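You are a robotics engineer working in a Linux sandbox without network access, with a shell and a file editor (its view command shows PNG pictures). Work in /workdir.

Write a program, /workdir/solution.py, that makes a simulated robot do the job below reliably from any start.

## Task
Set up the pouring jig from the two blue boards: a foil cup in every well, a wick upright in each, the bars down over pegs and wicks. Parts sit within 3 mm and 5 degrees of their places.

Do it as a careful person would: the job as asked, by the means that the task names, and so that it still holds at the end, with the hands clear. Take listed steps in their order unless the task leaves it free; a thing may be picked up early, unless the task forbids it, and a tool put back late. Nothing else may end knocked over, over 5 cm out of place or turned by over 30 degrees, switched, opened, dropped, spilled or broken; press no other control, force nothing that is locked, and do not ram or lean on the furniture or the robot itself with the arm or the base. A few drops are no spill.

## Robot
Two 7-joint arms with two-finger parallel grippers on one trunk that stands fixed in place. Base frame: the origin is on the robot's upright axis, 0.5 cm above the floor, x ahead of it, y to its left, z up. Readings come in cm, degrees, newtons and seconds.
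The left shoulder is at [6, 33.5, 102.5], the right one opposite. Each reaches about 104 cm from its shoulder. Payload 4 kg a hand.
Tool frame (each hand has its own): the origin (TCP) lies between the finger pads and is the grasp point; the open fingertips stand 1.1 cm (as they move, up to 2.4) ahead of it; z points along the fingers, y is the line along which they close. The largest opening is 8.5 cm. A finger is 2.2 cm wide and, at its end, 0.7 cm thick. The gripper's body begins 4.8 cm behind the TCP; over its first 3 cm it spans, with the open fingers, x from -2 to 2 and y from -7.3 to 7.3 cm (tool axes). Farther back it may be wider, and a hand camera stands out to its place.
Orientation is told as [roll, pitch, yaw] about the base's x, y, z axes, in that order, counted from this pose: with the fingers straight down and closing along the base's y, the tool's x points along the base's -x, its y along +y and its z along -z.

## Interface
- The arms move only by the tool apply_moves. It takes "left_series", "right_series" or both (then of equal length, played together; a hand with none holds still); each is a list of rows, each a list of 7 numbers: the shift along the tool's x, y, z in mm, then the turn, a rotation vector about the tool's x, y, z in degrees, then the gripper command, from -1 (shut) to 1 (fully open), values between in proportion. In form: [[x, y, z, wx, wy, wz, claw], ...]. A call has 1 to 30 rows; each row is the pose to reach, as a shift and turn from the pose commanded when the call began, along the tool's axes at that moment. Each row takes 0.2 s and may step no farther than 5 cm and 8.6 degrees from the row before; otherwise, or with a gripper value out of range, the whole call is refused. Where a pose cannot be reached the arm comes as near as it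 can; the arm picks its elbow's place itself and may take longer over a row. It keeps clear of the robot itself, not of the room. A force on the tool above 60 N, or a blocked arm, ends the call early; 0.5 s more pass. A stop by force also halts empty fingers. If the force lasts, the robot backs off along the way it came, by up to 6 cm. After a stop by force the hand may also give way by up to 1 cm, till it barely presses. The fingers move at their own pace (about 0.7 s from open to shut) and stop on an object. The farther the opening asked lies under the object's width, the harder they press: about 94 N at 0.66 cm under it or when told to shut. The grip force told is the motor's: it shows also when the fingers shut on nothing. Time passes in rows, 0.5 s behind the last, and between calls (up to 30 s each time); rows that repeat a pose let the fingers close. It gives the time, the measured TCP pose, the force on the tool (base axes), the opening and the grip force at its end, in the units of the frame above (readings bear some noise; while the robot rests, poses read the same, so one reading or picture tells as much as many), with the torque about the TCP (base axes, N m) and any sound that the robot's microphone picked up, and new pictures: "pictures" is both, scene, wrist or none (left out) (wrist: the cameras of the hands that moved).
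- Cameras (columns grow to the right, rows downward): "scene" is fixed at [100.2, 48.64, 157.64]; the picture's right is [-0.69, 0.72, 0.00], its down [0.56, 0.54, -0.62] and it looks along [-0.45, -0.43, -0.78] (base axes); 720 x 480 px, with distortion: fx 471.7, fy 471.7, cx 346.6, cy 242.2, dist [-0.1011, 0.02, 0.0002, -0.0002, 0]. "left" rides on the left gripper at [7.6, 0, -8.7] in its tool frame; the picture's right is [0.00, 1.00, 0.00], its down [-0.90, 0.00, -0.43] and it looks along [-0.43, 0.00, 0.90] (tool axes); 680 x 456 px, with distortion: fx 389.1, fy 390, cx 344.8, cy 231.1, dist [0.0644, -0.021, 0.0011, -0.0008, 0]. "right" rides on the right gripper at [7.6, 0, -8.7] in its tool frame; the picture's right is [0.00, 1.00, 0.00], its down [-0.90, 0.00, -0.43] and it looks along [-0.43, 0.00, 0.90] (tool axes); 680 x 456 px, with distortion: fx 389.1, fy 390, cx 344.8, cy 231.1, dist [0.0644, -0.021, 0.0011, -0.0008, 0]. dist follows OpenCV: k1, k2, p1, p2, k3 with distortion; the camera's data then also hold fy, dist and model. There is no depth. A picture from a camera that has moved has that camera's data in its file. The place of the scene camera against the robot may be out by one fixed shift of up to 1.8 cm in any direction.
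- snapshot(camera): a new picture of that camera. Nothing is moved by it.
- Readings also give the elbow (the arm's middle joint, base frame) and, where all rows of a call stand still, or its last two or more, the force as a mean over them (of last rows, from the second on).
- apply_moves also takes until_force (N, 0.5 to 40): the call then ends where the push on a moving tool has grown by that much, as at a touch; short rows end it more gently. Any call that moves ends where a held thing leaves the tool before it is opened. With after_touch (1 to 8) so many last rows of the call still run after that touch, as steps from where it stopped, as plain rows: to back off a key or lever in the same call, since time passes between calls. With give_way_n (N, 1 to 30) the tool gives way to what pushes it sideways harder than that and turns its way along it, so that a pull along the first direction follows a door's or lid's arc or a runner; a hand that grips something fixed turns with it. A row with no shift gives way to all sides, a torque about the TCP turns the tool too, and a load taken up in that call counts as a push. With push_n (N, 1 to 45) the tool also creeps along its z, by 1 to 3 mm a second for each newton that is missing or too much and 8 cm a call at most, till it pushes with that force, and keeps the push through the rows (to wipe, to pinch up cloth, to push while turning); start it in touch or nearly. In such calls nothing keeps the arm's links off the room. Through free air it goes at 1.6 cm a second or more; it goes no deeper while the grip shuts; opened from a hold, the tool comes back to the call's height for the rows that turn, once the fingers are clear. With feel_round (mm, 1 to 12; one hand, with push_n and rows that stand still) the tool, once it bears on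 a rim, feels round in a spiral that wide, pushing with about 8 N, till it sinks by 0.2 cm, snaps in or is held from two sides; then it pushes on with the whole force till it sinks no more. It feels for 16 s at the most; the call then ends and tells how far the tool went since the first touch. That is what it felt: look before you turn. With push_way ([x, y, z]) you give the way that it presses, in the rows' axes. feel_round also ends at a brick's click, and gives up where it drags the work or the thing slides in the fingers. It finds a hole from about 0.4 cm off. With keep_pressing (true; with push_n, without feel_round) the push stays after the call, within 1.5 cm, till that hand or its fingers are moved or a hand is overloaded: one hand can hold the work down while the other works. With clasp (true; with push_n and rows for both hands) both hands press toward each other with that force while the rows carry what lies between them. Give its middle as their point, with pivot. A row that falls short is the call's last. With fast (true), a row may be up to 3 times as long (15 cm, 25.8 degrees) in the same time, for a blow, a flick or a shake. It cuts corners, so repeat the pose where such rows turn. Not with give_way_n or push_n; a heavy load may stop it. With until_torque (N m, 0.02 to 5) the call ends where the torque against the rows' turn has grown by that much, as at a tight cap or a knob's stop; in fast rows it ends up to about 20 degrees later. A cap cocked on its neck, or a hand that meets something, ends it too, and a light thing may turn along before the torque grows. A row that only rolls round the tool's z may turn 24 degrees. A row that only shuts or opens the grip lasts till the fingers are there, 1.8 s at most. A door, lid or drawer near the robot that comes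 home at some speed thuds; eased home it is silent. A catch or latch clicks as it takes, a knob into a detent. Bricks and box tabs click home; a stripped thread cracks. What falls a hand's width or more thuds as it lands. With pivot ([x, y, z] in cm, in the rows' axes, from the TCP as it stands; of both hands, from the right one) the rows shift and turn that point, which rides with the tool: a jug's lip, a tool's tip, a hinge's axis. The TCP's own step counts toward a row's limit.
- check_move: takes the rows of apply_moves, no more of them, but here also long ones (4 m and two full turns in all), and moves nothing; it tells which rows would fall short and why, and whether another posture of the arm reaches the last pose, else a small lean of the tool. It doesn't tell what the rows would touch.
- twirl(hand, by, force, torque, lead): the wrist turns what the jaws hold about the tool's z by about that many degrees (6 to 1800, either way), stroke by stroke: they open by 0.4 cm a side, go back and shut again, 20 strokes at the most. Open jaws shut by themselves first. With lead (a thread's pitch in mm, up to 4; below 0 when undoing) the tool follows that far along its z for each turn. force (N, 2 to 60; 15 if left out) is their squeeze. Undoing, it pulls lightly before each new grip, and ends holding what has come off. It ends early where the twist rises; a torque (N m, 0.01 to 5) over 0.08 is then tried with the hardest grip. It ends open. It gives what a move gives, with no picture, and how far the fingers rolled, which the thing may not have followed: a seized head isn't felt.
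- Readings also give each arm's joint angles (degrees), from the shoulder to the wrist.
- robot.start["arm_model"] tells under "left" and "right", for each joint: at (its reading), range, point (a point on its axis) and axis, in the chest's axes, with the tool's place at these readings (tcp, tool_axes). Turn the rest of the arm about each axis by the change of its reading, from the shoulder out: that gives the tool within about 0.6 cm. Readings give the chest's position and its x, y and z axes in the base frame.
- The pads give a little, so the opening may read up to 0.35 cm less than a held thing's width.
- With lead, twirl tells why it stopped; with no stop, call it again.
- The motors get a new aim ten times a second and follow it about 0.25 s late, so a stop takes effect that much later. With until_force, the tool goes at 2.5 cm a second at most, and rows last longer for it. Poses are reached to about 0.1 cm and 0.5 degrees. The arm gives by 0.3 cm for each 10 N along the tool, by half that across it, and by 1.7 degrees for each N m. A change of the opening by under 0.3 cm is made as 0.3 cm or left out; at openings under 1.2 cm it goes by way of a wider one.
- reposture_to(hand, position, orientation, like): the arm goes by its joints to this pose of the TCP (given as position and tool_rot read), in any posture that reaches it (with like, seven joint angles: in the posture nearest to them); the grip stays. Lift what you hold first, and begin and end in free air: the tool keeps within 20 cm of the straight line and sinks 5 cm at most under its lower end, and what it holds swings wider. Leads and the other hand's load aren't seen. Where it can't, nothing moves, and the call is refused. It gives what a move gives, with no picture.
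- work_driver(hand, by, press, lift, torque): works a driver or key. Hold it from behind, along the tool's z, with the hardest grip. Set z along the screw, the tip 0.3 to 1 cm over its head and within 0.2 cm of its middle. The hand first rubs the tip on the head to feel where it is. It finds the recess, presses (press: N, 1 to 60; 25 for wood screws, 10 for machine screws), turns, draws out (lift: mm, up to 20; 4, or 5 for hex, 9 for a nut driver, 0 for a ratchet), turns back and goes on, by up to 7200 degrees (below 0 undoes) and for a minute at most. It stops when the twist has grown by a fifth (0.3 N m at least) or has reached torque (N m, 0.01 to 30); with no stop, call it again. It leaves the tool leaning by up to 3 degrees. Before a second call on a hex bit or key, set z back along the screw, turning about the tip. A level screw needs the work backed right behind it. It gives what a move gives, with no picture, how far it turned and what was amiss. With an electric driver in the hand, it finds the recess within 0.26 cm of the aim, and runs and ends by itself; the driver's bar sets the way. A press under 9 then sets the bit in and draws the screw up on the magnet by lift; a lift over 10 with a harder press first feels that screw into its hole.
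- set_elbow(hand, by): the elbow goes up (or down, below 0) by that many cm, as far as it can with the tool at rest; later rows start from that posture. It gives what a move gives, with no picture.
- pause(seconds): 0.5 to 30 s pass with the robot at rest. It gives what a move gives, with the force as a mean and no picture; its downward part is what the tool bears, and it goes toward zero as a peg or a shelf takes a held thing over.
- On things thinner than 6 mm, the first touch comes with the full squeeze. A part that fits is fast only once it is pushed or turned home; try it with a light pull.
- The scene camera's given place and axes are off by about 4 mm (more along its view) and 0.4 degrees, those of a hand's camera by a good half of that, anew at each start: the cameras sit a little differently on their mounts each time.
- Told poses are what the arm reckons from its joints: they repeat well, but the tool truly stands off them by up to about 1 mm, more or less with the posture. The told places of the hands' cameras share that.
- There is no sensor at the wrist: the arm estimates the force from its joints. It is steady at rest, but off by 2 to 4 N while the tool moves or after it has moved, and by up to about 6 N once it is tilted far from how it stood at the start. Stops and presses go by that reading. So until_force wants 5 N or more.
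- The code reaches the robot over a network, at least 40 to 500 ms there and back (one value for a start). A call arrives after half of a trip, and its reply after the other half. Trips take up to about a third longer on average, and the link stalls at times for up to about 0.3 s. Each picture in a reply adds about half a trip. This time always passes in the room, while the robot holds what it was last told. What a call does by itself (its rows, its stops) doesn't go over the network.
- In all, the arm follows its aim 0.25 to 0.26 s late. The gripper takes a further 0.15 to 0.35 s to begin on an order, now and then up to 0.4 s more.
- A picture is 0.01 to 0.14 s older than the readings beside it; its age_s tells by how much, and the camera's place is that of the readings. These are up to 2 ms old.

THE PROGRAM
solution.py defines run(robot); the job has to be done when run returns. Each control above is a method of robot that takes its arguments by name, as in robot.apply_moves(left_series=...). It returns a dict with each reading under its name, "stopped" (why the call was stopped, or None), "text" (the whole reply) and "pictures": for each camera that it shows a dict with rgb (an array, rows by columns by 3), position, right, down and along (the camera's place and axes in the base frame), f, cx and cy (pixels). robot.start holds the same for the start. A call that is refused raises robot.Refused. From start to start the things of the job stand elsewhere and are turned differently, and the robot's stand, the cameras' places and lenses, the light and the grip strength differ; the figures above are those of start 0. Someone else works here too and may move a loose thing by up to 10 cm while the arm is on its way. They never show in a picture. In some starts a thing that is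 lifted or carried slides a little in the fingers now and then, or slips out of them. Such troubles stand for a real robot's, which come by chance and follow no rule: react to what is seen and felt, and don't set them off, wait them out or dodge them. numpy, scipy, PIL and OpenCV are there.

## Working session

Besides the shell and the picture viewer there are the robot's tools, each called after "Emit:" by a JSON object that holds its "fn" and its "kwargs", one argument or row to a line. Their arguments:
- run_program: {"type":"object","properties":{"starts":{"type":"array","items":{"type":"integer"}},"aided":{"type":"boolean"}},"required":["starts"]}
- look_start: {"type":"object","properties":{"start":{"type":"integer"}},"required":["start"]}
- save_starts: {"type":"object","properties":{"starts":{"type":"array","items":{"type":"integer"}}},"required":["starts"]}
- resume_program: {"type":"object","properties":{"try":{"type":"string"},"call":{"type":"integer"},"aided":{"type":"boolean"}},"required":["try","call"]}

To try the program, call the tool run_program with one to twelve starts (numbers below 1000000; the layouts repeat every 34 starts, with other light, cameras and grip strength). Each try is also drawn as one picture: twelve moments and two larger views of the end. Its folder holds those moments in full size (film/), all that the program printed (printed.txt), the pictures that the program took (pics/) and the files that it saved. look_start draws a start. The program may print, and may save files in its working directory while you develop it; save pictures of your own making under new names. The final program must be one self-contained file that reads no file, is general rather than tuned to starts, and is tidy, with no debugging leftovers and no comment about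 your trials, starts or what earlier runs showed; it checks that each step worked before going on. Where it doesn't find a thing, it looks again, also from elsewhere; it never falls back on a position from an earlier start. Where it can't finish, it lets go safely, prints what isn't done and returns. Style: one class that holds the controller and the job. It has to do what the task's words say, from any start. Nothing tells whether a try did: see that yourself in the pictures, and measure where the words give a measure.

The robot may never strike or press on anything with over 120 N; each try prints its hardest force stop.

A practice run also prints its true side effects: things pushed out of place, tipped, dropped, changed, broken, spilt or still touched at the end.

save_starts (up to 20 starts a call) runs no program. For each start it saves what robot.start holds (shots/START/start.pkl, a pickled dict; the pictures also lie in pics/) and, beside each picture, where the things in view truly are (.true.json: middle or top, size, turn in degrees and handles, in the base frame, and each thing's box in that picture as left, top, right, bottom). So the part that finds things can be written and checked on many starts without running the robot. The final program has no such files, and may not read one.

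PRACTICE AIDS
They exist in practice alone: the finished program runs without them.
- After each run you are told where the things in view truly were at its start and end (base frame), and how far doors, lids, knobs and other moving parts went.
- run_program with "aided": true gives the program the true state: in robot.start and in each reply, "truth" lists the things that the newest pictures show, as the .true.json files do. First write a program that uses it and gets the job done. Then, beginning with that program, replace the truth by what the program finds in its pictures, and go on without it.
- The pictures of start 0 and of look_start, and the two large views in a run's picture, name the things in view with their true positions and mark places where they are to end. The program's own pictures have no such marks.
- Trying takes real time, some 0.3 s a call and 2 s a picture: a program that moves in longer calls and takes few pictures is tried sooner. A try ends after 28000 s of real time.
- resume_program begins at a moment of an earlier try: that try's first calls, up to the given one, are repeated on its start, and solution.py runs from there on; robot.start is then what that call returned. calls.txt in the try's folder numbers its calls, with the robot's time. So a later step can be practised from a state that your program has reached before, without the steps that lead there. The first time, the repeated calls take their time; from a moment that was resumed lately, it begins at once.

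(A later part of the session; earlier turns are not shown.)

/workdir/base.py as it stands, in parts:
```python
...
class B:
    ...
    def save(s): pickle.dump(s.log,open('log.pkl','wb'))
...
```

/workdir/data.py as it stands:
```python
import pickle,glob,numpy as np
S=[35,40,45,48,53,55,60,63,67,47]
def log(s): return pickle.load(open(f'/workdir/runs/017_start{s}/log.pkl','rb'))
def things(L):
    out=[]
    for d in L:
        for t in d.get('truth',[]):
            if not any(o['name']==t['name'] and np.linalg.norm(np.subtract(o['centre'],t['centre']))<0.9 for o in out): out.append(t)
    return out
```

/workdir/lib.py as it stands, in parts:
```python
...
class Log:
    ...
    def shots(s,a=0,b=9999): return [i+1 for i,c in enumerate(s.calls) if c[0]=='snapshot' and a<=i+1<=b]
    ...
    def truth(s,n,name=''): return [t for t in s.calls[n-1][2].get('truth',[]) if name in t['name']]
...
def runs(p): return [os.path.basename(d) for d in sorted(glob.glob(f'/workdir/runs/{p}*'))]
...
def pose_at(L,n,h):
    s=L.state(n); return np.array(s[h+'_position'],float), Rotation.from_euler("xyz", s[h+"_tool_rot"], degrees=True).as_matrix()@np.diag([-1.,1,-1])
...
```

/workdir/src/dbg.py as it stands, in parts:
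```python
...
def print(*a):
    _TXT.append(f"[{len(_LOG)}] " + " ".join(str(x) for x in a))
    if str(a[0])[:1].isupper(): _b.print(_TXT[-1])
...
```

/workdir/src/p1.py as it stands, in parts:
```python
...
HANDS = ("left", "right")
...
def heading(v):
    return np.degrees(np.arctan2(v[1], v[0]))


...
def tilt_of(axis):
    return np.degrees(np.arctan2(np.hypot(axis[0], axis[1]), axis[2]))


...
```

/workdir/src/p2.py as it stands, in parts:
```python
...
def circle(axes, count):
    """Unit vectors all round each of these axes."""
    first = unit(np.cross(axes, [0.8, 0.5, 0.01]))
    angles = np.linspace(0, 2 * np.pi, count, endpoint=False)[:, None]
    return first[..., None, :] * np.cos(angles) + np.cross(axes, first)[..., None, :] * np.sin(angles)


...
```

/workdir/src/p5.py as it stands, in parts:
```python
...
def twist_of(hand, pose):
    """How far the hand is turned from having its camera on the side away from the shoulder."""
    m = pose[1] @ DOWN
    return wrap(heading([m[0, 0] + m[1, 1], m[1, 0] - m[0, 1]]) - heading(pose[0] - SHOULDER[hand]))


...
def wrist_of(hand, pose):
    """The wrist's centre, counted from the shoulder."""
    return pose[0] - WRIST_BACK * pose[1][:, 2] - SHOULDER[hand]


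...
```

Emit:
{"fn": "run_program", "kwargs": {
  "starts": [238,239,240,241,242,243,244,245,246,247,248,249],
  "aided": true
}}

```text
start 238: the program ran to its end; ended at 1427 s after 918 calls; force stops 0; side effects: none; picture: runs/040_start238/film.png
truly, at the start (base frame, cm): pouring jig middle [70.5, 4.1, 78.2], turned -91.0 degrees; pleated foil cup middle [62.7, 37.6, 77.1], turned -91.0 degrees; pleated foil cup middle [59.2, 32.0, 76.9], turned -25.0 degrees; pleated foil cup middle [62.4, 24.0, 77.1], turned -45.0 degrees; pleated foil cup middle [69.3, 37.5, 77.1], turned -22.0 degrees; pleated foil cup middle [69.1, 30.7, 77.1], turned 1.0 degrees; pleated foil cup middle [71.1, 20.7, 77.1], turned -86.0 degrees; pleated foil cup middle [78.1, 36.8, 77.1], turned -74.0 degrees; pleated foil cup middle [78.3, 24.4, 77.1], turned -55.0 degrees; long straight wick middle [59.6, -12.1, 77.2], turned 73.0 degrees; long straight wick middle [78.1, -11.0, 77.2], turned 36.0 degrees; long straight wick middle [68.6, -18.7, 78.0], turned -17.0 degrees; long straight wick middle [77.2, -16.3, 78.0], turned -43.0 degrees; long straight wick middle [76.8, -22.3, 78.0], turned -129.0 degrees; long straight wick middle [58.6, -30.5, 77.2], turned 9.0 degrees; long straight wick middle [59.2, -22.5, 77.2], turned 153.0 degrees
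truly, at the end (base frame, cm): pouring jig middle [70.7, 4.7, 78.2], turned -92.0 degrees; pleated foil cup middle [73.2, 1.7, 77.7], turned -84.0 degrees; pleated foil cup middle [67.9, -3.9, 77.7], turned 94.0 degrees; pleated foil cup middle [73.4, 7.5, 77.7], turned -98.0 degrees; pleated foil cup middle [68.1, 1.8, 77.7], turned -44.0 degrees; pleated foil cup middle [73.6, 13.3, 77.7], turned -22.0 degrees; pleated foil cup middle [68.2, 7.6, 77.7], turned -98.0 degrees; pleated foil cup middle [73.1, -4.0, 77.7], turned -106.0 degrees; pleated foil cup middle [68.4, 13.5, 77.7], turned -67.0 degrees; long straight wick middle [68.2, 7.8, 78.8], turned 114.0 degrees; long straight wick middle [73.1, -4.0, 78.8], turned 34.0 degrees; wooden wick bar middle [70.5, -4.0, 78.9], turned -1.0 degrees; wooden wick bar middle [71.0, 13.5, 78.9], turned -2.0 degrees; wooden wick bar middle [70.6, 1.8, 78.9], turned -2.0 degrees; wooden wick bar middle [70.8, 7.6, 78.9], turned -1.0 degrees
[386] Looking again: a wick does not seem to sit right.
[444] Looking again: the wick is not in the fingers.
[658] Looking again: a bar caught on something on its way down.
[838] Looking again: the bar is not in the fingers.

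start 239: the program ran to its end; ended at 1037 s after 625 calls; force stops 0; side effects: none; picture: runs/040_start239/film.png
truly, at the start (base frame, cm): pouring jig middle [67.0, 17.8, 78.6], turned -84.0 degrees; pleated foil cup middle [50.8, 53.2, 77.2], turned 169.0 degrees; pleated foil cup middle [74.0, 34.9, 77.1], turned 114.0 degrees; pleated foil cup middle [55.0, 33.7, 77.5], turned 2.0 degrees; pleated foil cup middle [61.0, 54.3, 77.3], turned 170.0 degrees; pleated foil cup middle [57.5, 43.8, 77.5], turned -144.0 degrees; pleated foil cup middle [65.5, 35.0, 77.5], turned 111.0 degrees; pleated foil cup middle [80.0, 49.1, 76.7], turned 2.0 degrees; pleated foil cup middle [69.0, 55.1, 77.4], turned -106.0 degrees; long straight wick middle [63.5, 0.6, 78.4], turned 5.0 degrees; long straight wick middle [71.3, -25.3, 77.6], turned -109.0 degrees; long straight wick middle [60.3, -10.0, 78.4], turned -16.0 degrees; long straight wick middle [73.0, 2.6, 77.6], turned -174.0 degrees; long straight wick middle [67.6, -26.0, 77.6], turned 51.0 degrees; long straight wick middle [64.4, -26.3, 77.6], turned -120.0 degrees; long straight wick middle [74.7, -3.9, 78.4], turned 107.0 degrees
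truly, at the end (base frame, cm): pouring jig middle [67.0, 17.7, 78.6], turned -84.0 degrees; pleated foil cup middle [68.6, 26.8, 78.1], turned 44.0 degrees; pleated foil cup middle [63.4, 26.1, 78.1], turned 100.0 degrees; pleated foil cup middle [65.4, 8.8, 78.1], turned -61.0 degrees; pleated foil cup middle [64.7, 14.5, 78.1], turned 124.0 degrees; pleated foil cup middle [70.5, 9.3, 78.1], turned 132.0 degrees; pleated foil cup middle [69.9, 15.1, 78.1], turned 66.0 degrees; pleated foil cup middle [69.3, 20.9, 78.1], turned -22.0 degrees; pleated foil cup middle [64.0, 20.3, 78.1], turned -156.0 degrees; long straight wick middle [63.3, 26.1, 79.2], turned -50.0 degrees; long straight wick middle [64.6, 14.6, 79.2], turned -168.0 degrees; long straight wick middle [68.5, 26.7, 79.2], turned 168.0 degrees; wooden wick bar middle [66.6, 20.6, 79.3], turned 6.0 degrees; wooden wick bar middle [66.0, 26.4, 79.3], turned 7.0 degrees; wooden wick bar middle [67.9, 9.1, 79.3], turned 6.0 degrees; wooden wick bar middle [67.3, 14.8, 79.3], turned 6.0 degrees

start 240: the program ran to its end; ended at 1756 s after 1101 calls; force stops 0; side effects: tl cup board on the floor; tl cup2 on the floor; pressed on craft table with the arm or base; picture: runs/040_start240/film.png
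truly, at the start (base frame, cm): pouring jig middle [58.4, 3.5, 78.5], turned -87.0 degrees; pleated foil cup middle [44.4, 37.4, 77.0], turned -131.0 degrees; pleated foil cup middle [48.7, 29.6, 77.3], turned -67.0 degrees; pleated foil cup middle [45.5, 18.9, 77.1], turned -132.0 degrees; pleated foil cup middle [54.7, 40.0, 77.2], turned -31.0 degrees; pleated foil cup middle [58.9, 32.8, 77.3], turned -2.0 degrees; pleated foil cup middle [55.2, 22.8, 77.3], turned 25.0 degrees; pleated foil cup middle [61.3, 40.9, 77.0], turned -19.0 degrees; pleated foil cup middle [65.7, 33.2, 77.1], turned 18.0 degrees; long straight wick middle [63.5, -40.1, 77.5], turned -24.0 degrees; long straight wick middle [49.2, -37.2, 77.5], turned 124.0 degrees; long straight wick middle [51.0, -23.5, 78.3], turned 62.0 degrees; long straight wick middle [57.1, -23.5, 78.3], turned 40.0 degrees; long straight wick middle [60.7, -17.7, 78.3], turned 9.0 degrees; long straight wick middle [48.1, -23.8, 77.5], turned -7.0 degrees; long straight wick middle [67.0, -39.9, 77.5], turned 123.0 degrees
truly, at the end (base frame, cm): pouring jig middle [58.6, 1.1, 78.5], turned -80.0 degrees; pleated foil cup middle [56.5, -2.2, 77.9], turned -146.0 degrees; pleated foil cup middle [60.7, 4.5, 77.9], turned 13.0 degrees; pleated foil cup middle [59.7, 10.1, 77.9], turned -122.0 degrees; pleated foil cup middle [62.7, -7.0, 77.9], turned -82.0 degrees; pleated foil cup middle [54.6, 9.2, 77.9], turned -74.0 degrees; pleated foil cup middle [57.6, -7.9, 77.9], turned -65.0 degrees; pleated foil cup middle [55.6, 3.6, 77.9], turned 143.0 degrees; long straight wick middle [63.5, -40.1, 77.5], turned -24.0 degrees; long straight wick middle [49.2, -37.2, 77.5], turned 124.0 degrees; long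 straight wick middle [51.0, -23.5, 78.3], turned 62.0 degrees; long straight wick middle [57.1, -23.5, 78.3], turned 40.0 degrees; long straight wick middle [60.7, -17.7, 78.3], turned 9.0 degrees; long straight wick middle [48.1, -23.8, 77.5], turned -7.0 degrees; long straight wick middle [67.0, -39.9, 77.5], turned 123.0 degrees; long straight wick middle [67.5, -14.0, 77.5], turned 118.0 degrees
[182] Looking again: the cup is not in the fingers as it was taken.
[380] Looking again: a cup is not where it was seen.
[1100] Not done: 1 of the 8 cups are not in place.
[1100] Not done: 8 of the 8 wicks are not in place.
[1100] Not done: 4 of the 4 bars are not in place.

start 241: the program ran to its end; ended at 1226 s after 723 calls; force stops 0; side effects: none; picture: runs/040_start241/film.png
truly, at the start (base frame, cm): pouring jig middle [63.4, 16.6, 78.9], turned -86.0 degrees; pleated foil cup middle [50.3, 51.6, 77.8], turned 21.0 degrees; pleated foil cup middle [53.9, 43.6, 77.8], turned -60.0 degrees; pleated foil cup middle [57.9, 35.0, 77.8], turned -148.0 degrees; pleated foil cup middle [59.6, 51.1, 77.8], turned -14.0 degrees; pleated foil cup middle [60.4, 44.4, 77.8], turned 9.0 degrees; pleated foil cup middle [68.5, 35.9, 77.8], turned 106.0 degrees; pleated foil cup middle [66.6, 48.6, 77.8], turned 55.0 degrees; pleated foil cup middle [67.4, 41.8, 77.8], turned 78.0 degrees; long straight wick middle [72.0, -6.1, 78.7], turned 99.0 degrees; long straight wick middle [58.0, -2.1, 78.7], turned 132.0 degrees; long straight wick middle [73.2, -2.4, 77.9], turned -141.0 degrees; long straight wick middle [61.8, 1.0, 77.9], turned -102.0 degrees; long straight wick middle [54.0, -8.1, 77.9], turned -14.0 degrees; long straight wick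 middle [54.1, -13.4, 77.9], turned -63.0 degrees; long straight wick middle [67.7, -7.5, 78.7], turned 176.0 degrees
truly, at the end (base frame, cm): pouring jig middle [58.8, 19.4, 78.9], turned -84.0 degrees; pleated foil cup middle [61.1, 22.5, 78.4], turned 30.0 degrees; pleated foil cup middle [55.9, 21.9, 78.4], turned -92.0 degrees; pleated foil cup middle [61.8, 16.8, 78.4], turned -132.0 degrees; pleated foil cup middle [56.6, 16.2, 78.4], turned -138.0 degrees; pleated foil cup middle [55.3, 27.7, 78.4], turned -95.0 degrees; pleated foil cup middle [57.3, 10.4, 78.4], turned 112.0 degrees; pleated foil cup middle [62.4, 11.1, 78.4], turned 42.0 degrees; pleated foil cup middle [60.5, 28.2, 78.4], turned 45.0 degrees; long straight wick middle [56.6, 16.2, 79.5], turned 120.0 degrees; long straight wick middle [55.9, 21.9, 79.5], turned 174.0 degrees; long straight wick middle [57.2, 10.4, 79.5], turned -130.0 degrees; long straight wick middle [62.4, 11.0, 79.5], turned -94.0 degrees; long straight wick middle [60.4, 28.3, 79.5], turned 52.0 degrees; long straight wick middle [55.2, 27.7, 79.5], turned -102.0 degrees; long straight wick middle [61.0, 22.5, 79.5], turned -126.0 degrees
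[25] Looking again: the pictures of the jig do not agree.
[149] Looking again: the cup is not in the fingers as it was taken.
[328] Looking again: the cup is not in the fingers as it was taken.

start 242: the program ran to its end; ended at 1060 s after 671 calls; force stops 0; side effects: none; picture: runs/040_start242/film.png
truly, at the start (base frame, cm): pouring jig middle [66.3, 0.2, 78.6], turned -91.0 degrees; pleated foil cup middle [56.5, 33.0, 77.5], turned -91.0 degrees; pleated foil cup middle [56.3, 26.2, 77.5], turned -68.0 degrees; pleated foil cup middle [54.4, 17.0, 77.5], turned 28.0 degrees; pleated foil cup middle [63.1, 32.9, 77.5], turned -22.0 degrees; pleated foil cup middle [62.9, 26.1, 77.5], turned 1.0 degrees; pleated foil cup middle [62.8, 19.3, 77.5], turned 24.0 degrees; pleated foil cup middle [69.6, 29.3, 77.5], turned 47.0 degrees; pleated foil cup middle [70.3, 17.4, 77.5], turned -39.0 degrees; long straight wick middle [72.7, -17.5, 78.4], turned -156.0 degrees; long straight wick middle [70.2, -44.0, 77.6], turned 44.0 degrees; long straight wick middle [75.4, -26.4, 76.2], turned 112.0 degrees; long straight wick middle [67.6, -17.1, 78.4], turned 178.0 degrees; long straight wick middle [58.5, -25.9, 78.4], turned -65.0 degrees; long straight wick middle [56.0, -17.6, 78.4], turned 145.0 degrees; long straight wick middle [59.0, -15.2, 77.6], turned 119.0 degrees
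truly, at the end (base frame, cm): pouring jig middle [66.3, 0.2, 78.6], turned -91.0 degrees; pleated foil cup middle [69.1, 8.8, 78.1], turned -159.0 degrees; pleated foil cup middle [63.8, 3.1, 78.1], turned -30.0 degrees; pleated foil cup middle [63.9, 8.9, 78.1], turned 78.0 degrees; pleated foil cup middle [68.7, -8.6, 78.1], turned -14.0 degrees; pleated foil cup middle [68.8, -2.7, 78.1], turned -60.0 degrees; pleated foil cup middle [63.6, -2.7, 78.1], turned -17.0 degrees; pleated foil cup middle [68.9, 3.0, 78.1], turned 16.0 degrees; pleated foil cup middle [63.5, -8.4, 78.1], turned -50.0 degrees; long straight wick middle [68.9, 3.1, 79.2], turned -170.0 degrees; long straight wick middle [68.7, -8.5, 79.2], turned 158.0 degrees; long straight wick middle [63.8, 3.1, 79.2], turned 144.0 degrees; long straight wick middle [68.8, -2.7, 79.2], turned -169.0 degrees; wooden wick bar middle [66.3, 3.1, 79.3], turned -1.0 degrees; wooden wick bar middle [66.4, 8.9, 79.3], turned -1.0 degrees; wooden wick bar middle [66.2, -2.8, 79.3], turned -1.0 degrees
[406] Looking again: the wick is not in the fingers.

start 243: the program ran to its end; ended at 1068 s after 716 calls; force stops 0; side effects: none; picture: runs/040_start243/film.png
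truly, at the start (base frame, cm): pouring jig middle [57.1, 13.8, 77.9], turned -95.0 degrees; pleated foil cup middle [53.3, 49.2, 76.8], turned -86.0 degrees; pleated foil cup middle [53.8, 42.5, 76.8], turned -63.0 degrees; pleated foil cup middle [54.2, 35.7, 76.8], turned -40.0 degrees; pleated foil cup middle [59.9, 49.7, 76.8], turned -17.0 degrees; pleated foil cup middle [62.4, 43.6, 76.8], turned 116.0 degrees; pleated foil cup middle [63.5, 36.3, 76.8], turned -179.0 degrees; pleated foil cup middle [70.9, 47.0, 76.5], turned -106.0 degrees; pleated foil cup middle [69.4, 39.5, 76.8], turned 97.0 degrees; long straight wick middle [54.4, -22.5, 76.9], turned -91.0 degrees; long straight wick middle [72.4, -1.7, 76.9], turned 10.0 degrees; long straight wick middle [59.0, -30.2, 76.9], turned 15.0 degrees; long straight wick middle [53.5, -3.5, 76.9], turned 171.0 degrees; long straight wick middle [69.1, -10.1, 77.7], turned 135.0 degrees; long straight wick middle [57.4, -12.3, 77.7], turned 172.0 degrees; long straight wick middle [66.9, -5.6, 77.7], turned -116.0 degrees
truly, at the end (base frame, cm): pouring jig middle [57.1, 13.8, 77.9], turned -95.0 degrees; pleated foil cup middle [55.1, 22.7, 77.4], turned -130.0 degrees; pleated foil cup middle [53.7, 5.3, 77.4], turned -118.0 degrees; pleated foil cup middle [59.4, 10.9, 77.4], turned -142.0 degrees; pleated foil cup middle [58.9, 5.0, 77.4], turned 8.0 degrees; pleated foil cup middle [60.4, 22.4, 77.4], turned 12.0 degrees; pleated foil cup middle [54.3, 11.2, 77.4], turned 56.0 degrees; pleated foil cup middle [59.8, 16.6, 77.4], turned -162.0 degrees; pleated foil cup middle [54.7, 17.0, 77.4], turned 63.0 degrees; long straight wick middle [54.2, 11.2, 78.5], turned -176.0 degrees; wooden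 wick bar middle [57.8, 22.5, 78.6], turned -5.0 degrees; wooden wick bar middle [56.9, 11.0, 78.6], turned -5.0 degrees; wooden wick bar middle [57.3, 16.7, 78.6], turned -4.0 degrees; wooden wick bar middle [56.4, 5.1, 78.6], turned -5.0 degrees; blue cup board middle [60.4, 42.9, 75.6], turned -86.0 degrees
[94] Looking again: a cup has been moved.

start 244: the program ran to its end; ended at 1215 s after 714 calls; force stops 0; side effects: none; picture: runs/040_start244/film.png
truly, at the start (base frame, cm): pouring jig middle [65.1, -1.3, 78.3], turned -96.0 degrees; pleated foil cup middle [57.6, 37.8, 76.7], turned -92.0 degrees; pleated foil cup middle [59.1, 25.9, 77.1], turned -73.0 degrees; pleated foil cup middle [58.5, 17.1, 77.1], turned 107.0 degrees; pleated foil cup middle [65.5, 35.7, 77.0], turned -133.0 degrees; pleated foil cup middle [65.7, 25.2, 77.1], turned -4.0 degrees; pleated foil cup middle [66.4, 17.6, 77.1], turned 94.0 degrees; pleated foil cup middle [75.2, 35.7, 76.8], turned 104.0 degrees; pleated foil cup middle [73.9, 18.4, 77.1], turned 39.0 degrees; long straight wick middle [66.9, -24.6, 78.1], turned 29.0 degrees; long straight wick middle [53.4, -19.5, 78.1], turned 98.0 degrees; long straight wick middle [71.7, -19.7, 77.3], turned 163.0 degrees; long straight wick middle [51.2, -29.6, 77.3], turned -147.0 degrees; long straight wick middle [70.6, -27.4, 77.3], turned 131.0 degrees; long straight wick middle [72.1, -32.4, 75.9], turned -96.0 degrees; long straight wick middle [64.4, -27.5, 78.1], turned -158.0 degrees
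truly, at the end (base frame, cm): pouring jig middle [65.0, -1.3, 78.3], turned -95.0 degrees; pleated foil cup middle [61.7, -9.8, 77.7], turned -157.0 degrees; pleated foil cup middle [68.4, 7.0, 77.7], turned -147.0 degrees; pleated foil cup middle [67.3, -4.4, 77.7], turned 131.0 degrees; pleated foil cup middle [62.7, 1.7, 77.7], turned 172.0 degrees; pleated foil cup middle [66.8, -10.3, 77.7], turned -9.0 degrees; pleated foil cup middle [62.2, -4.0, 77.7], turned 69.0 degrees; pleated foil cup middle [67.8, 1.3, 77.7], turned 49.0 degrees; pleated foil cup middle [63.2, 7.6, 77.7], turned 73.0 degrees; long straight wick middle [67.3, -4.4, 78.9], turned 106.0 degrees; long straight wick middle [66.8, -10.3, 78.9], turned 6.0 degrees; wooden wick bar middle [65.8, 7.3, 79.0], turned -5.0 degrees; wooden wick bar middle [65.3, 1.5, 79.0], turned -5.0 degrees; wooden wick bar middle [64.2, -10.0, 79.0], turned -5.0 degrees; wooden wick bar middle [64.8, -4.2, 79.0], turned -5.0 degrees
[168] Looking again: the cup is not in the fingers as it was taken.

start 245: the program ran to its end; ended at 1325 s after 791 calls; force stops 0; side effects: none; picture: runs/040_start245/film.png
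truly, at the start (base frame, cm): pouring jig middle [74.7, 11.2, 79.6], turned -86.0 degrees; pleated foil cup middle [60.8, 44.3, 78.4], turned -177.0 degrees; pleated foil cup middle [63.9, 36.8, 78.4], turned -58.0 degrees; pleated foil cup middle [61.9, 27.0, 78.2], turned -66.0 degrees; pleated foil cup middle [67.4, 48.5, 78.2], turned -81.0 degrees; pleated foil cup middle [70.5, 37.9, 78.4], turned 11.0 degrees; pleated foil cup middle [71.5, 31.2, 78.4], turned 34.0 degrees; pleated foil cup middle [74.2, 47.4, 78.4], turned 172.0 degrees; pleated foil cup middle [77.5, 35.6, 78.4], turned 80.0 degrees; long straight wick middle [65.2, -15.7, 77.2], turned -88.0 degrees; long straight wick middle [65.4, -4.7, 78.6], turned 135.0 degrees; long straight wick middle [83.2, -14.9, 79.4], turned -179.0 degrees; long straight wick middle [66.3, -30.1, 78.6], turned 34.0 degrees; long straight wick middle [66.7, -23.3, 78.6], turned -44.0 degrees; long straight wick middle [71.9, -9.3, 79.4], turned -44.0 degrees; long straight wick middle [71.8, -18.8, 79.4], turned -79.0 degrees
truly, at the end (base frame, cm): pouring jig middle [72.7, 5.8, 79.6], turned -84.0 degrees; pleated foil cup middle [69.8, 8.4, 79.0], turned -159.0 degrees; pleated foil cup middle [75.8, 3.3, 79.0], turned -112.0 degrees; pleated foil cup middle [70.5, 2.6, 79.0], turned 40.0 degrees; pleated foil cup middle [74.4, 14.8, 79.0], turned -146.0 degrees; pleated foil cup middle [71.2, -3.1, 79.0], turned -2.0 degrees; pleated foil cup middle [75.1, 9.0, 79.0], turned 11.0 degrees; pleated foil cup middle [69.2, 14.2, 79.0], turned 99.0 degrees; pleated foil cup middle [76.3, -2.5, 79.0], turned 55.0 degrees; long straight wick middle [69.8, 8.5, 80.2], turned 164.0 degrees; long straight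 wick middle [74.4, 14.8, 80.2], turned 10.0 degrees; long straight wick middle [69.1, 14.2, 80.2], turned -168.0 degrees; wooden wick bar middle [73.7, -2.8, 80.3], turned 6.0 degrees; wooden wick bar middle [72.4, 8.8, 80.3], turned 6.0 degrees; wooden wick bar middle [73.1, 3.0, 80.3], turned 6.0 degrees; wooden wick bar middle [71.8, 14.5, 80.3], turned 6.0 degrees
[25] Looking again: the pictures of the jig do not agree.
[113] Looking again: the cup is not in the fingers as it was taken.
[199] Looking again: the cup is not in the fingers as it was taken.
[657] Looking again: a bar caught on something on its way down.

start 246: the program ran to its end; ended at 1152 s after 685 calls; force stops 0; side effects: none; picture: runs/040_start246/film.png
truly, at the start (base frame, cm): pouring jig middle [63.1, 6.5, 78.9], turned -90.0 degrees; pleated foil cup middle [57.3, 39.6, 77.7], turned 95.0 degrees; pleated foil cup middle [51.2, 42.8, 77.5], turned 169.0 degrees; pleated foil cup middle [51.5, 21.8, 77.6], turned -159.0 degrees; pleated foil cup middle [65.2, 41.5, 77.7], turned 90.0 degrees; pleated foil cup middle [55.5, 32.4, 77.7], turned 45.0 degrees; pleated foil cup middle [60.6, 25.3, 77.7], turned 25.0 degrees; pleated foil cup middle [67.3, 35.4, 77.7], turned 48.0 degrees; pleated foil cup middle [71.2, 27.3, 77.4], turned -92.0 degrees; long straight wick middle [66.5, -15.6, 78.7], turned 163.0 degrees; long straight wick middle [51.7, -17.1, 77.9], turned -71.0 degrees; long straight wick middle [62.1, -11.1, 78.7], turned -90.0 degrees; long straight wick middle [52.0, -9.1, 77.9], turned -93.0 degrees; long straight wick middle [68.5, -19.0, 78.7], turned -10.0 degrees; long straight wick middle [56.7, -14.7, 78.7], turned 36.0 degrees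; long straight wick middle [52.1, -33.1, 77.9], turned -88.0 degrees
truly, at the end (base frame, cm): pouring jig middle [63.1, 6.5, 78.9], turned -90.0 degrees; pleated foil cup middle [65.7, 3.5, 78.3], turned 105.0 degrees; pleated foil cup middle [60.5, 9.3, 78.3], turned 79.0 degrees; pleated foil cup middle [60.6, 15.1, 78.3], turned 147.0 degrees; pleated foil cup middle [65.7, 9.3, 78.3], turned 39.0 degrees; pleated foil cup middle [60.5, -2.2, 78.3], turned -16.0 degrees; pleated foil cup middle [65.7, 15.1, 78.3], turned -36.0 degrees; pleated foil cup middle [65.7, -2.2, 78.3], turned -3.0 degrees; pleated foil cup middle [60.5, 3.5, 78.3], turned -112.0 degrees; long straight wick middle [65.7, -2.3, 79.5], turned -172.0 degrees; long straight wick middle [60.5, 9.3, 79.5], turned -63.0 degrees; long straight wick middle [60.5, -2.2, 79.5], turned -82.0 degrees; long straight wick middle [65.7, 3.5, 79.5], turned 5.0 degrees; long straight wick middle [65.7, 15.2, 79.5], turned 21.0 degrees; long straight wick middle [65.7, 9.3, 79.5], turned -84.0 degrees; long straight wick middle [60.5, 15.1, 79.5], turned 26.0 degrees
[252] Looking again: a cup is not where it was seen.

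start 247: the program ran to its end; ended at 1099 s after 701 calls; force stops 0; side effects: none; picture: runs/040_start247/film.png
truly, at the start (base frame, cm): pouring jig middle [58.3, 1.5, 79.2], turned -85.0 degrees; pleated foil cup middle [43.1, 35.3, 77.8], turned -55.0 degrees; pleated foil cup middle [62.4, 19.3, 78.1], turned -89.0 degrees; pleated foil cup middle [49.1, 20.4, 78.1], turned -36.0 degrees; pleated foil cup middle [53.7, 34.8, 78.1], turned -13.0 degrees; pleated foil cup middle [46.2, 27.2, 78.1], turned -103.0 degrees; pleated foil cup middle [56.4, 18.4, 78.1], turned -142.0 degrees; pleated foil cup middle [60.8, 32.4, 78.1], turned 56.0 degrees; pleated foil cup middle [59.9, 26.1, 78.1], turned 13.0 degrees; long straight wick middle [48.3, -15.8, 78.2], turned -165.0 degrees; long straight wick middle [49.1, -20.4, 78.2], turned 54.0 degrees; long straight wick middle [57.1, -24.7, 79.0], turned -168.0 degrees; long straight wick middle [68.5, -23.1, 78.2], turned 110.0 degrees; long straight wick middle [51.3, -25.3, 79.0], turned -30.0 degrees; long straight wick middle [54.3, -23.3, 79.0], turned 85.0 degrees; long straight wick middle [54.2, -19.6, 79.0], turned 47.0 degrees
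truly, at the end (base frame, cm): pouring jig middle [58.3, 1.5, 79.2], turned -85.0 degrees; pleated foil cup middle [60.7, 4.7, 78.7], turned 161.0 degrees; pleated foil cup middle [54.8, 9.9, 78.7], turned 107.0 degrees; pleated foil cup middle [61.2, -1.1, 78.7], turned -120.0 degrees; pleated foil cup middle [55.4, 4.1, 78.7], turned -89.0 degrees; pleated foil cup middle [60.0, 10.4, 78.7], turned -67.0 degrees; pleated foil cup middle [56.5, -7.3, 78.7], turned -169.0 degrees; pleated foil cup middle [56.0, -1.6, 78.7], turned 102.0 degrees; pleated foil cup middle [61.7, -6.9, 78.7], turned -62.0 degrees; long straight wick middle [55.9, -1.6, 79.8], turned -169.0 degrees; long straight wick middle [59.9, 10.4, 79.8], turned 61.0 degrees; long straight wick middle [55.3, 4.2, 79.8], turned 172.0 degrees; wooden wick bar middle [57.4, 10.1, 79.9], turned 5.0 degrees; wooden wick bar middle [58.5, -1.4, 79.9], turned 5.0 degrees; wooden wick bar middle [58.1, 4.4, 79.9], turned 5.0 degrees; wooden wick bar middle [59.0, -7.2, 79.9], turned 5.0 degrees
[192] Looking again: a cup has been moved.

start 248: the program ran to its end; ended at 1139 s after 641 calls; force stops 0; side effects: none; picture: runs/040_start248/film.png
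truly, at the start (base frame, cm): pouring jig middle [72.9, 15.9, 79.4], turned -89.0 degrees; pleated foil cup middle [61.3, 51.6, 78.3], turned -128.0 degrees; pleated foil cup middle [68.8, 33.7, 78.3], turned -116.0 degrees; pleated foil cup middle [61.3, 32.4, 78.0], turned 19.0 degrees; pleated foil cup middle [68.8, 52.5, 78.3], turned 72.0 degrees; pleated foil cup middle [71.1, 43.0, 78.3], turned 7.0 degrees; pleated foil cup middle [77.9, 33.8, 78.3], turned 130.0 degrees; pleated foil cup middle [77.3, 47.0, 78.3], turned 53.0 degrees; pleated foil cup middle [77.9, 40.2, 78.3], turned 76.0 degrees; long straight wick middle [67.3, -2.6, 79.2], turned 36.0 degrees; long straight wick middle [70.2, -10.6, 79.2], turned -34.0 degrees; long straight wick middle [62.1, -7.0, 78.4], turned 108.0 degrees; long straight wick middle [70.6, -1.0, 79.2], turned -168.0 degrees; long straight wick middle [61.9, -11.8, 78.4], turned 14.0 degrees; long straight wick middle [65.8, 0.3, 78.4], turned -57.0 degrees; long straight wick middle [74.7, -2.2, 79.2], turned -158.0 degrees
truly, at the end (base frame, cm): pouring jig middle [73.0, 15.8, 79.4], turned -89.0 degrees; pleated foil cup middle [75.7, 13.0, 78.9], turned -137.0 degrees; pleated foil cup middle [75.6, 18.7, 78.9], turned -135.0 degrees; pleated foil cup middle [70.5, 7.0, 78.9], turned 128.0 degrees; pleated foil cup middle [70.4, 24.4, 78.9], turned 32.0 degrees; pleated foil cup middle [70.5, 12.9, 78.9], turned -22.0 degrees; pleated foil cup middle [70.4, 18.5, 78.9], turned 112.0 degrees; pleated foil cup middle [75.8, 7.2, 78.9], turned 14.0 degrees; pleated foil cup middle [75.5, 24.6, 78.9], turned 56.0 degrees; long straight wick middle [70.6, 7.0, 80.0], turned 40.0 degrees; long straight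 wick middle [70.4, 18.6, 80.0], turned -146.0 degrees; long straight wick middle [70.4, 12.8, 80.0], turned -55.0 degrees; long straight wick middle [70.3, 24.4, 80.0], turned -107.0 degrees; long straight wick middle [75.7, 12.9, 80.0], turned -62.0 degrees; wooden wick bar middle [72.9, 24.5, 80.1], turned 1.0 degrees; wooden wick bar middle [72.9, 18.7, 80.1], turned 1.0 degrees
[163] Looking again: the fingers found no cup.

start 249: the program ran to its end; ended at 1499 s after 890 calls; force stops 0; side effects: none; picture: runs/040_start249/film.png
truly, at the start (base frame, cm): pouring jig middle [55.8, 7.0, 79.2], turned 59.0 degrees; pleated foil cup middle [50.1, 42.9, 78.0], turned 56.0 degrees; pleated foil cup middle [58.8, 43.8, 78.0], turned -122.0 degrees; pleated foil cup middle [51.6, 27.7, 78.0], turned -48.0 degrees; pleated foil cup middle [66.8, 45.1, 77.7], turned -12.0 degrees; pleated foil cup middle [58.6, 34.1, 78.0], turned -2.0 degrees; pleated foil cup middle [58.2, 27.3, 78.0], turned 21.0 degrees; pleated foil cup middle [65.4, 37.1, 78.0], turned 44.0 degrees; pleated foil cup middle [69.4, 27.1, 77.6], turned 54.0 degrees; long straight wick middle [48.0, -13.1, 79.0], turned -40.0 degrees; long straight wick middle [58.9, -13.6, 79.0], turned -97.0 degrees; long straight wick middle [56.6, -18.4, 79.0], turned -152.0 degrees; long straight wick middle [55.9, -10.0, 79.0], turned 98.0 degrees; long straight wick middle [63.0, -10.1, 79.0], turned -130.0 degrees; long straight wick middle [46.8, -35.4, 78.2], turned 24.0 degrees; long straight wick middle [65.9, -11.1, 78.2], turned 154.0 degrees
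truly, at the end (base frame, cm): pouring jig middle [55.8, 7.0, 79.2], turned 59.0 degrees; pleated foil cup middle [53.5, -1.6, 78.6], turned 94.0 degrees; pleated foil cup middle [58.1, 15.8, 78.6], turned -144.0 degrees; pleated foil cup middle [62.5, 13.1, 78.6], turned -20.0 degrees; pleated foil cup middle [59.6, 8.1, 78.6], turned -33.0 degrees; pleated foil cup middle [55.1, 10.9, 78.6], turned -63.0 degrees; pleated foil cup middle [49.1, 1.0, 78.6], turned -29.0 degrees; pleated foil cup middle [56.4, 3.3, 78.6], turned -6.0 degrees; pleated foil cup middle [52.2, 5.9, 78.6], turned 32.0 degrees; long straight wick middle [49.1, 0.9, 79.8], turned -166.0 degrees; long straight wick middle [59.6, 8.1, 79.8], turned -68.0 degrees; long straight wick middle [53.5, -1.7, 79.8], turned -140.0 degrees; long straight wick middle [56.5, 3.2, 79.8], turned 96.0 degrees; long straight wick middle [55.1, 10.8, 79.8], turned -117.0 degrees; long straight wick middle [58.1, 15.7, 79.8], turned -4.0 degrees; long straight wick middle [62.5, 13.1, 79.8], turned -176.0 degrees
[129] Looking again: a cup has been moved.
[408] Looking again: the wick is not in the fingers.
[692] Looking again: the wick is not in the fingers.
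```

```bash
cd /workdir && python3 - <<'EOF'
from lib import *
L=Log('040_start240')
last=None
for n in L.shots(1,420):
    b=[(t['centre'],t['yaw']) for t in L.truth(n) if t['name']=='pouring jig']
    if b and b!=last: print(n,b); last=b
for n in range(1,420):
    name,k,d=L.calls[n-1]
    if name=='snapshot': continue
    for h in HANDS:
        if (h+'_series' in k or k.get('hand')==h) and (d[h+'_elbow'][2]<105 or d['stopped']): print(n,h,name[:5],d[h+'_elbow'],np.round(d[h+'_joint angles']),(d['stopped'] or '')[:100])
EOF
```

```text
1 [([58.4, 3.5, 78.5], -87.0)]
141 left apply [8.19, 74.98, 104.79] [-86.  88. -82. 145.   3. -49.  83.] 
147 left apply [-19.69, 66.31, 104.28] [-127.   88.  -28.  145.  113.  -49.   23.] 
148 left apply [-19.69, 66.31, 104.28] [-127.   88.  -28.  145.  113.  -49.   23.] 
212 left apply [-16.09, 65.81, 88.1] [-123.  111.  -60.  145.   42.   -8.   78.] 
213 left apply [-15.98, 65.89, 88.22] [-122.  110.  -60.  145.   42.   -8.   78.] 
214 left apply [-15.9, 66.42, 89.09] [-122.  109.  -62.  145.   41.   -7.   77.] 
215 left apply [-15.92, 66.31, 89.0] [-122.  109.  -62.  145.   41.   -7.   77.] 
219 left apply [-3.2, 74.1, 101.91] [-102.   91.  -33.  145.   89.  -49.   39.] 
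220 left apply [-3.2, 74.1, 101.91] [-102.   91.  -33.  145.   89.  -49.   39.] 
222 left apply [36.81, 52.48, 81.42] [ -31.  121.  -61.  145.   52. -117.  108.] stopped in row 12 (left hand): the arm was blocked (upper arm on something outside); the commanded p
223 left apply [36.81, 52.48, 81.42] [ -31.  121.  -61.  145.   52. -117.  108.] 
224 left apply [36.81, 52.48, 81.42] [ -31.  121.  -61.  145.   52. -117.  108.] 
360 left apply [5.51, 75.12, 102.78] [-90.  90. -40. 145.  85. -42.  38.] 
361 left apply [5.51, 75.12, 102.78] [-90.  90. -40. 145.  85. -42.  38.] 
363 left apply [5.6, 75.0, 99.99] [-90.  94. -42. 145.  85. -42.  40.] 
364 left apply [5.58, 75.0, 100.18] [-90.  94. -42. 145.  85. -42.  39.] 
365 left apply [-9.8, 66.91, 83.21] [-114.  118.  -59.  145.  100.   -1.   25.] 
366 left apply [-9.83, 66.91, 83.1] [-114.  118.  -59.  145.  100.   -1.   25.] 
368 left apply [34.31, 52.52, 78.2] [-33. 126. -63. 145.  52. -97. 109.] 
369 left apply [34.3, 52.59, 78.19] [-33. 126. -63. 145.  52. -97. 109.] 
370 left apply [34.4, 52.8, 78.49] [-33. 126. -63. 145.  52. -97. 109.] 
371 left apply [34.4, 52.8, 78.49] [-33. 126. -63. 145.  52. -97. 109.] 
372 left apply [34.99, 51.99, 78.59] [-32. 125. -64. 144.  51. -98. 109.] stopped in row 2 (left hand): the arm was blocked (upper arm on something outside); the commanded po
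373 left apply [35.11, 51.81, 78.5] [ -31.  126.  -66.  143.   51. -100.  108.] stopped in row 2 (left hand): the arm was blocked (upper arm on something outside); the commanded po
375 left apply [35.01, 51.79, 78.49] [ -31.  126.  -66.  142.   50. -101.  107.] stopped in row 2 (left hand): the arm was blocked (upper arm on something outside); the commanded po
376 left apply [34.99, 51.9, 78.52] [ -32.  126.  -66.  143.   49. -102.  107.] stopped in row 2 (left hand): the arm was blocked (upper arm on something outside); the commanded po
377 left repos [34.99, 51.9, 78.52] [ -32.  126.  -66.  142.   48. -100.  107.] stopped (left hand): the arm was blocked (upper arm on something outside); the commanded pose is now
378 left apply [34.99, 51.89, 78.58] [ -32.  125.  -66.  141.   46. -101.  106.] stopped in row 2 (left hand): the arm was blocked (upper arm on something outside); the commanded po
379 left apply [34.99, 51.89, 78.58] [ -32.  125.  -66.  141.   44. -103.  104.] stopped in row 2 (left hand): the arm was blocked (upper arm on something outside); the commanded po
381 left apply [34.99, 51.89, 78.58] [ -32.  125.  -66.  141.   44. -104.  103.] stopped in row 2 (left hand): the arm was blocked (upper arm on something outside); the commanded po
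382 left apply [34.99, 52.0, 78.61] [ -32.  125.  -66.  142.   43. -104.  103.] 
383 left apply [34.99, 52.0, 78.61] [ -32.  125.  -67.  142.   43. -104.  103.] 
384 left apply [35.0, 51.9, 78.58] [ -32.  125.  -67.  142.   42. -105.  104.] 
385 left apply [35.0, 51.9, 78.58] [ -32.  125.  -67.  142.   42. -105.  104.] 
386 left apply [35.0, 51.9, 78.58] [ -32.  125.  -67.  142.   42. -105.  104.] 
387 left apply [34.99, 51.99, 78.5] [ -32.  126.  -68.  142.   41. -105.  103.] stopped in row 2 (left hand): the arm was blocked (upper arm on something outside); the commanded po
388 left apply [35.01, 51.98, 78.61] [ -32.  125.  -70.  143.   40. -106.  104.] stopped in row 2 (left hand): the arm was blocked (upper arm on something outside); the commanded po
389 left repos [35.01, 51.98, 78.61] [ -32.  126.  -70.  142.   39. -104.  104.] stopped (left hand): the arm was blocked (upper arm on something outside); the commanded pose is now
390 left apply [35.01, 51.98, 78.61] [ -32.  126.  -71.  141.   36. -105.  101.] stopped in row 2 (left hand): the arm was blocked (upper arm on something outside); the commanded po
391 left apply [34.91, 52.0, 78.48] [ -32.  126.  -76.  140.   29. -102.  101.] stopped in row 2 (left hand): the arm was blocked (upper arm on something outside); the commanded po
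393 left apply [34.91, 52.0, 78.48] [ -32.  126.  -79.  139.   25. -102.  101.] stopped in row 2 (left hand): the arm was blocked (upper arm on something outside); the commanded po
394 left apply [34.91, 52.0, 78.48] [ -32.  126.  -79.  139.   24. -104.  100.] stopped in row 2 (left hand): the arm was blocked (upper arm on something outside); the commanded po
395 left repos [34.91, 52.0, 78.48] [ -32.  126.  -78.  138.   24. -102.   98.] stopped (left hand): the arm was blocked (upper arm on something outside); the commanded pose is now
396 left apply [34.9, 52.0, 78.38] [ -32.  126.  -80.  138.   22. -102.   98.] stopped in row 2 (left hand): the arm was blocked (upper arm on something outside); the commanded po
397 left apply [34.8, 52.0, 78.41] [ -32.  126.  -82.  138.   19. -102.   98.] stopped in row 2 (left hand): the arm was blocked (upper arm on something outside); the commanded po
399 left apply [34.81, 51.91, 78.31] [ -32.  126.  -86.  138.   16. -103.  100.] stopped in row 2 (left hand): the arm was blocked (upper arm on something outside); the commanded po
400 left apply [34.81, 51.91, 78.31] [ -32.  126.  -86.  138.   15. -104.   98.] stopped in row 2 (left hand): the arm was blocked (upper arm on something outside); the commanded po
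401 left repos [34.79, 52.01, 78.31] [ -32.  126.  -84.  137.   15. -102.   96.] stopped (left hand): the arm was blocked (upper arm on something outside); the commanded pose is now
402 left apply [34.68, 51.9, 78.21] [ -32.  126.  -87.  137.   12. -103.   98.] stopped in row 2 (left hand): the arm was blocked (upper arm on something outside); the commanded po
403 left apply [34.68, 51.91, 78.11] [ -31.  126.  -90.  137.    9. -103.   98.] stopped in row 2 (left hand): the arm was blocked (upper arm on something outside); the commanded po
405 left apply [34.71, 51.89, 78.18] [ -32.  126.  -90.  137.    8. -104.   97.] stopped in row 2 (left hand): the arm was blocked (upper arm on something outside); the commanded po
406 left apply [34.71, 51.89, 78.18] [ -32.  126.  -90.  138.    4. -106.   94.] stopped in row 2 (left hand): the arm was blocked (upper arm on something outside); the commanded po
407 left repos [34.71, 51.89, 78.18] [ -32.  126.  -90.  138.    4. -106.   94.] stopped (left hand): the arm was blocked (upper arm on something outside); the commanded pose is now
408 left apply [34.71, 51.89, 78.18] [ -31.  126.  -91.  139.    3. -107.   93.] stopped in row 2 (left hand): the arm was blocked (upper arm on something outside); the commanded po
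409 left apply [34.71, 51.89, 78.18] [ -31.  126.  -91.  139.    2. -109.   92.] stopped in row 2 (left hand): the arm was blocked (upper arm on something outside); the commanded po
411 left apply [34.69, 52.0, 78.2] [ -31.  126.  -92.  140.    2. -110.   92.] stopped in row 2 (left hand): the arm was blocked (upper arm on something outside); the commanded po
412 left apply [34.71, 51.91, 78.19] [ -31.  126.  -93.  141.   -0. -114.   92.] stopped in row 2 (left hand): the arm was blocked (upper arm on something outside); the commanded po
413 left repos [34.71, 51.91, 78.19] [ -31.  126.  -94.  142.   -1. -114.   91.] stopped (left hand): the arm was blocked (upper arm on something outside); the commanded pose is now
414 left apply [34.71, 51.91, 78.19] [ -31.  126.  -95.  143.   -2. -117.   91.] stopped in row 1 (left hand): the arm was blocked (upper arm on something outside); the commanded po
415 left apply [34.6, 51.9, 78.11] [ -31.  126.  -98.  144.   -6. -120.   90.] stopped in row 2 (left hand): the arm was blocked (upper arm on something outside); the commanded po
417 left apply [34.8, 51.9, 78.19] [ -31.  126. -100.  146.  -12. -120.   86.] stopped in row 1 (left hand): the arm was blocked (upper arm on something outside); the commanded po
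418 left apply [34.21, 50.7, 76.7] [ -29.  128. -145.  119.  -65. -119.   56.] stopped in row 1 (left hand): the arm was blocked (upper arm on something outside); the commanded po
419 left repos [33.9, 51.6, 77.0] [ -31.  128. -140.  114.  -86. -113.   37.] stopped (left hand): the arm was blocked (upper arm on something outside); the commanded pose is now
```

```bash
cd /workdir && cat > t56.py <<'EOF'
from lib import *
import sys
L=Log(sys.argv[1])
for a in sys.argv[2:]:
  a,b=map(int,a.split('-'))
  for n in range(a,b+1):
    name,k,d=L.calls[n-1]
    for h in HANDS:
        if (h+'_series' in k and len(k[h+'_series'])>2 or k.get('hand')==h):
            P=pose_at(L,n,h); print(n,h[0],name[:3],len(k.get(h+'_series',[])),P[0].round(),'wrist',wrist_of(h,P).round(),'tw',round(twist_of(h,P)),'elb',round(d[h+'_elbow'][2]),np.round(d[h+'_joint angles']).astype(int))
EOF
python3 t56.py 040_start240 134-150 206-222; python3 - <<'EOF'
from lib import *
for r in runs('024')+runs('039')+runs('040'):
    L=Log(r); E=[(d[h+'_elbow'][2],n+1) for n,(name,k,d) in enumerate(L.calls) if name!='snapshot' for h in HANDS]
    print(r[9:],'%d@%d'%min(E),end='; ')
EOF
```

```text
134 l app 6 [56. -5. 80.] wrist [ 39. -37.   7.] tw 31 elb 131 [ 53  48  17  86  -2  31 -35]
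136 l app 5 [56. -5. 85.] wrist [ 39. -37.  11.] tw 31 elb 133 [ 53  44  18  85  -1  36 -35]
139 l app 21 [54. 42. 91.] wrist [18. 14. -8.] tw -16 elb 121 [ -21   64   25  145   48 -118   -1]
141 l app 4 [54. 42. 99.] wrist [18. 14. -1.] tw -17 elb 105 [-86  88 -82 145   3 -49  83]
142 l rep 0 [ 83.  38. 142.] wrist [47. 10. 34.] tw -9 elb 138 [-43  34 -56  73  28 -13  -5]
143 l app 21 [36. 53. 96.] wrist [ -0.  25. -12.] tw -38 elb 117 [-104   70  -16  138  104  -78   16]
145 l app 5 [35. 48. 95.] wrist [ -1.  19. -13.] tw -31 elb 109 [-116   82  -25  145  105  -60   27]
147 l app 7 [33. 46. 93.] wrist [ -4.  18. -15.] tw -31 elb 104 [-127   88  -28  145  113  -49   23]
150 l app 18 [17. 46. 93.] wrist [-20.   9. -15.] tw -43 elb 113 [-159   76   -5  142  147  -65   16]
206 l app 3 [43. 20. 97.] wrist [ 24. -15.  23.] tw 2 elb 144 [ 51   4  22 124  23  33 -28]
207 l rep 0 [ 64.  19. 108.] wrist [ 45. -16.  34.] tw -4 elb 141 [22 23  5 75 10 59 -3]
208 l app 8 [44. 20. 93.] wrist [ 25. -15.  19.] tw 2 elb 144 [ 37  10   9 127  30  26 -37]
210 l app 4 [44. 30. 93.] wrist [26. -2. 19.] tw 0 elb 144 [  1   6  -2 130  -1  22   2]
212 l app 15 [41. 41. 90.] wrist [  6.  18. -13.] tw -26 elb 88 [-123  111  -60  145   42   -8   78]
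214 l app 5 [41. 41. 91.] wrist [  6.  19. -12.] tw -27 elb 89 [-122  109  -62  145   41   -7   77]
216 l rep 0 [ 83.  23. 139.] wrist [48. -0. 34.] tw -7 elb 138 [-30  32 -54  73  26  -9  -7]
217 l app 21 [44. 40. 92.] wrist [  9.  17. -14.] tw -24 elb 108 [-87  83 -26 145  85 -67  38]
219 l app 7 [41. 40. 91.] wrist [  6.  17. -15.] tw -25 elb 102 [-102   91  -33  145   89  -49   39]
222 l app 19 [53. 25. 91.] wrist [ 16.  -8. -15.] tw 7 elb 81 [ -31  121  -61  145   52 -117  108]
101 92@588; 181 100@437; 182 97@470; 185 78@213; 186 78@155; 187 111@14; 188 113@35; 190 114@14; 192 95@636; 82 93@850; 195 78@188; 197 98@547; 198 78@103; 199 113@14; 200 113@14; 201 109@14; 202 111@14; 227 115@35; 228 97@528; 238 101@758; 239 111@18; 240 76@418; 241 113@38; 242 97@462; 243 110@35; 244 113@14; 245 107@14; 246 112@14; 247 85@253; 248 107@14; 249 103@397; 
```

```bash
cd /workdir && cat > t57.py <<'EOF'
from lib import *
import sys
im=np.full((520,800,3),255,np.uint8); R=[]
for r in [r for p in sys.argv[1:] for r in runs(p)]:
    L=Log(r)
    for n,(name,k,d) in enumerate(L.calls,1):
        if '240' in r and n>370: break
        for h in HANDS:
            if h+'_series' in k:
                P=pose_at(L,n,h); w=wrist_of(h,P); view=n<len(L.calls) and L.calls[n][0]=='snapshot'
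                R.append((np.hypot(*w[:2]),w[2],d[h+'_elbow'][2],tilt_of(-P[1][:,2]),heading(w),view))
R=np.array(R); np.save('R.npy',R)
for x in range(0,80,10): cv2.line(im,(x*10,0),(x*10,520),(220,)*3); cv2.putText(im,str(x),(x*10,515),0,.4,0)
for z in range(-20,41,10): cv2.line(im,(0,320-8*z),(800,320-8*z),(220,)*3); cv2.putText(im,str(z),(0,320-8*z),0,.4,0)
for r,z,e,*_ in R[np.argsort(-R[:,2])]:
    cv2.circle(im,(int(r*10),int(320-8*z)),1 if e>112 else 3,(0,160,0) if e>125 else (200,120,0) if e>112 else (0,170,255) if e>100 else (0,0,255) if e>90 else (0,0,0),-1)
cv2.imwrite('v.png',im)
EOF
python3 t57.py 024 039 040
```

```text
(no output)
```

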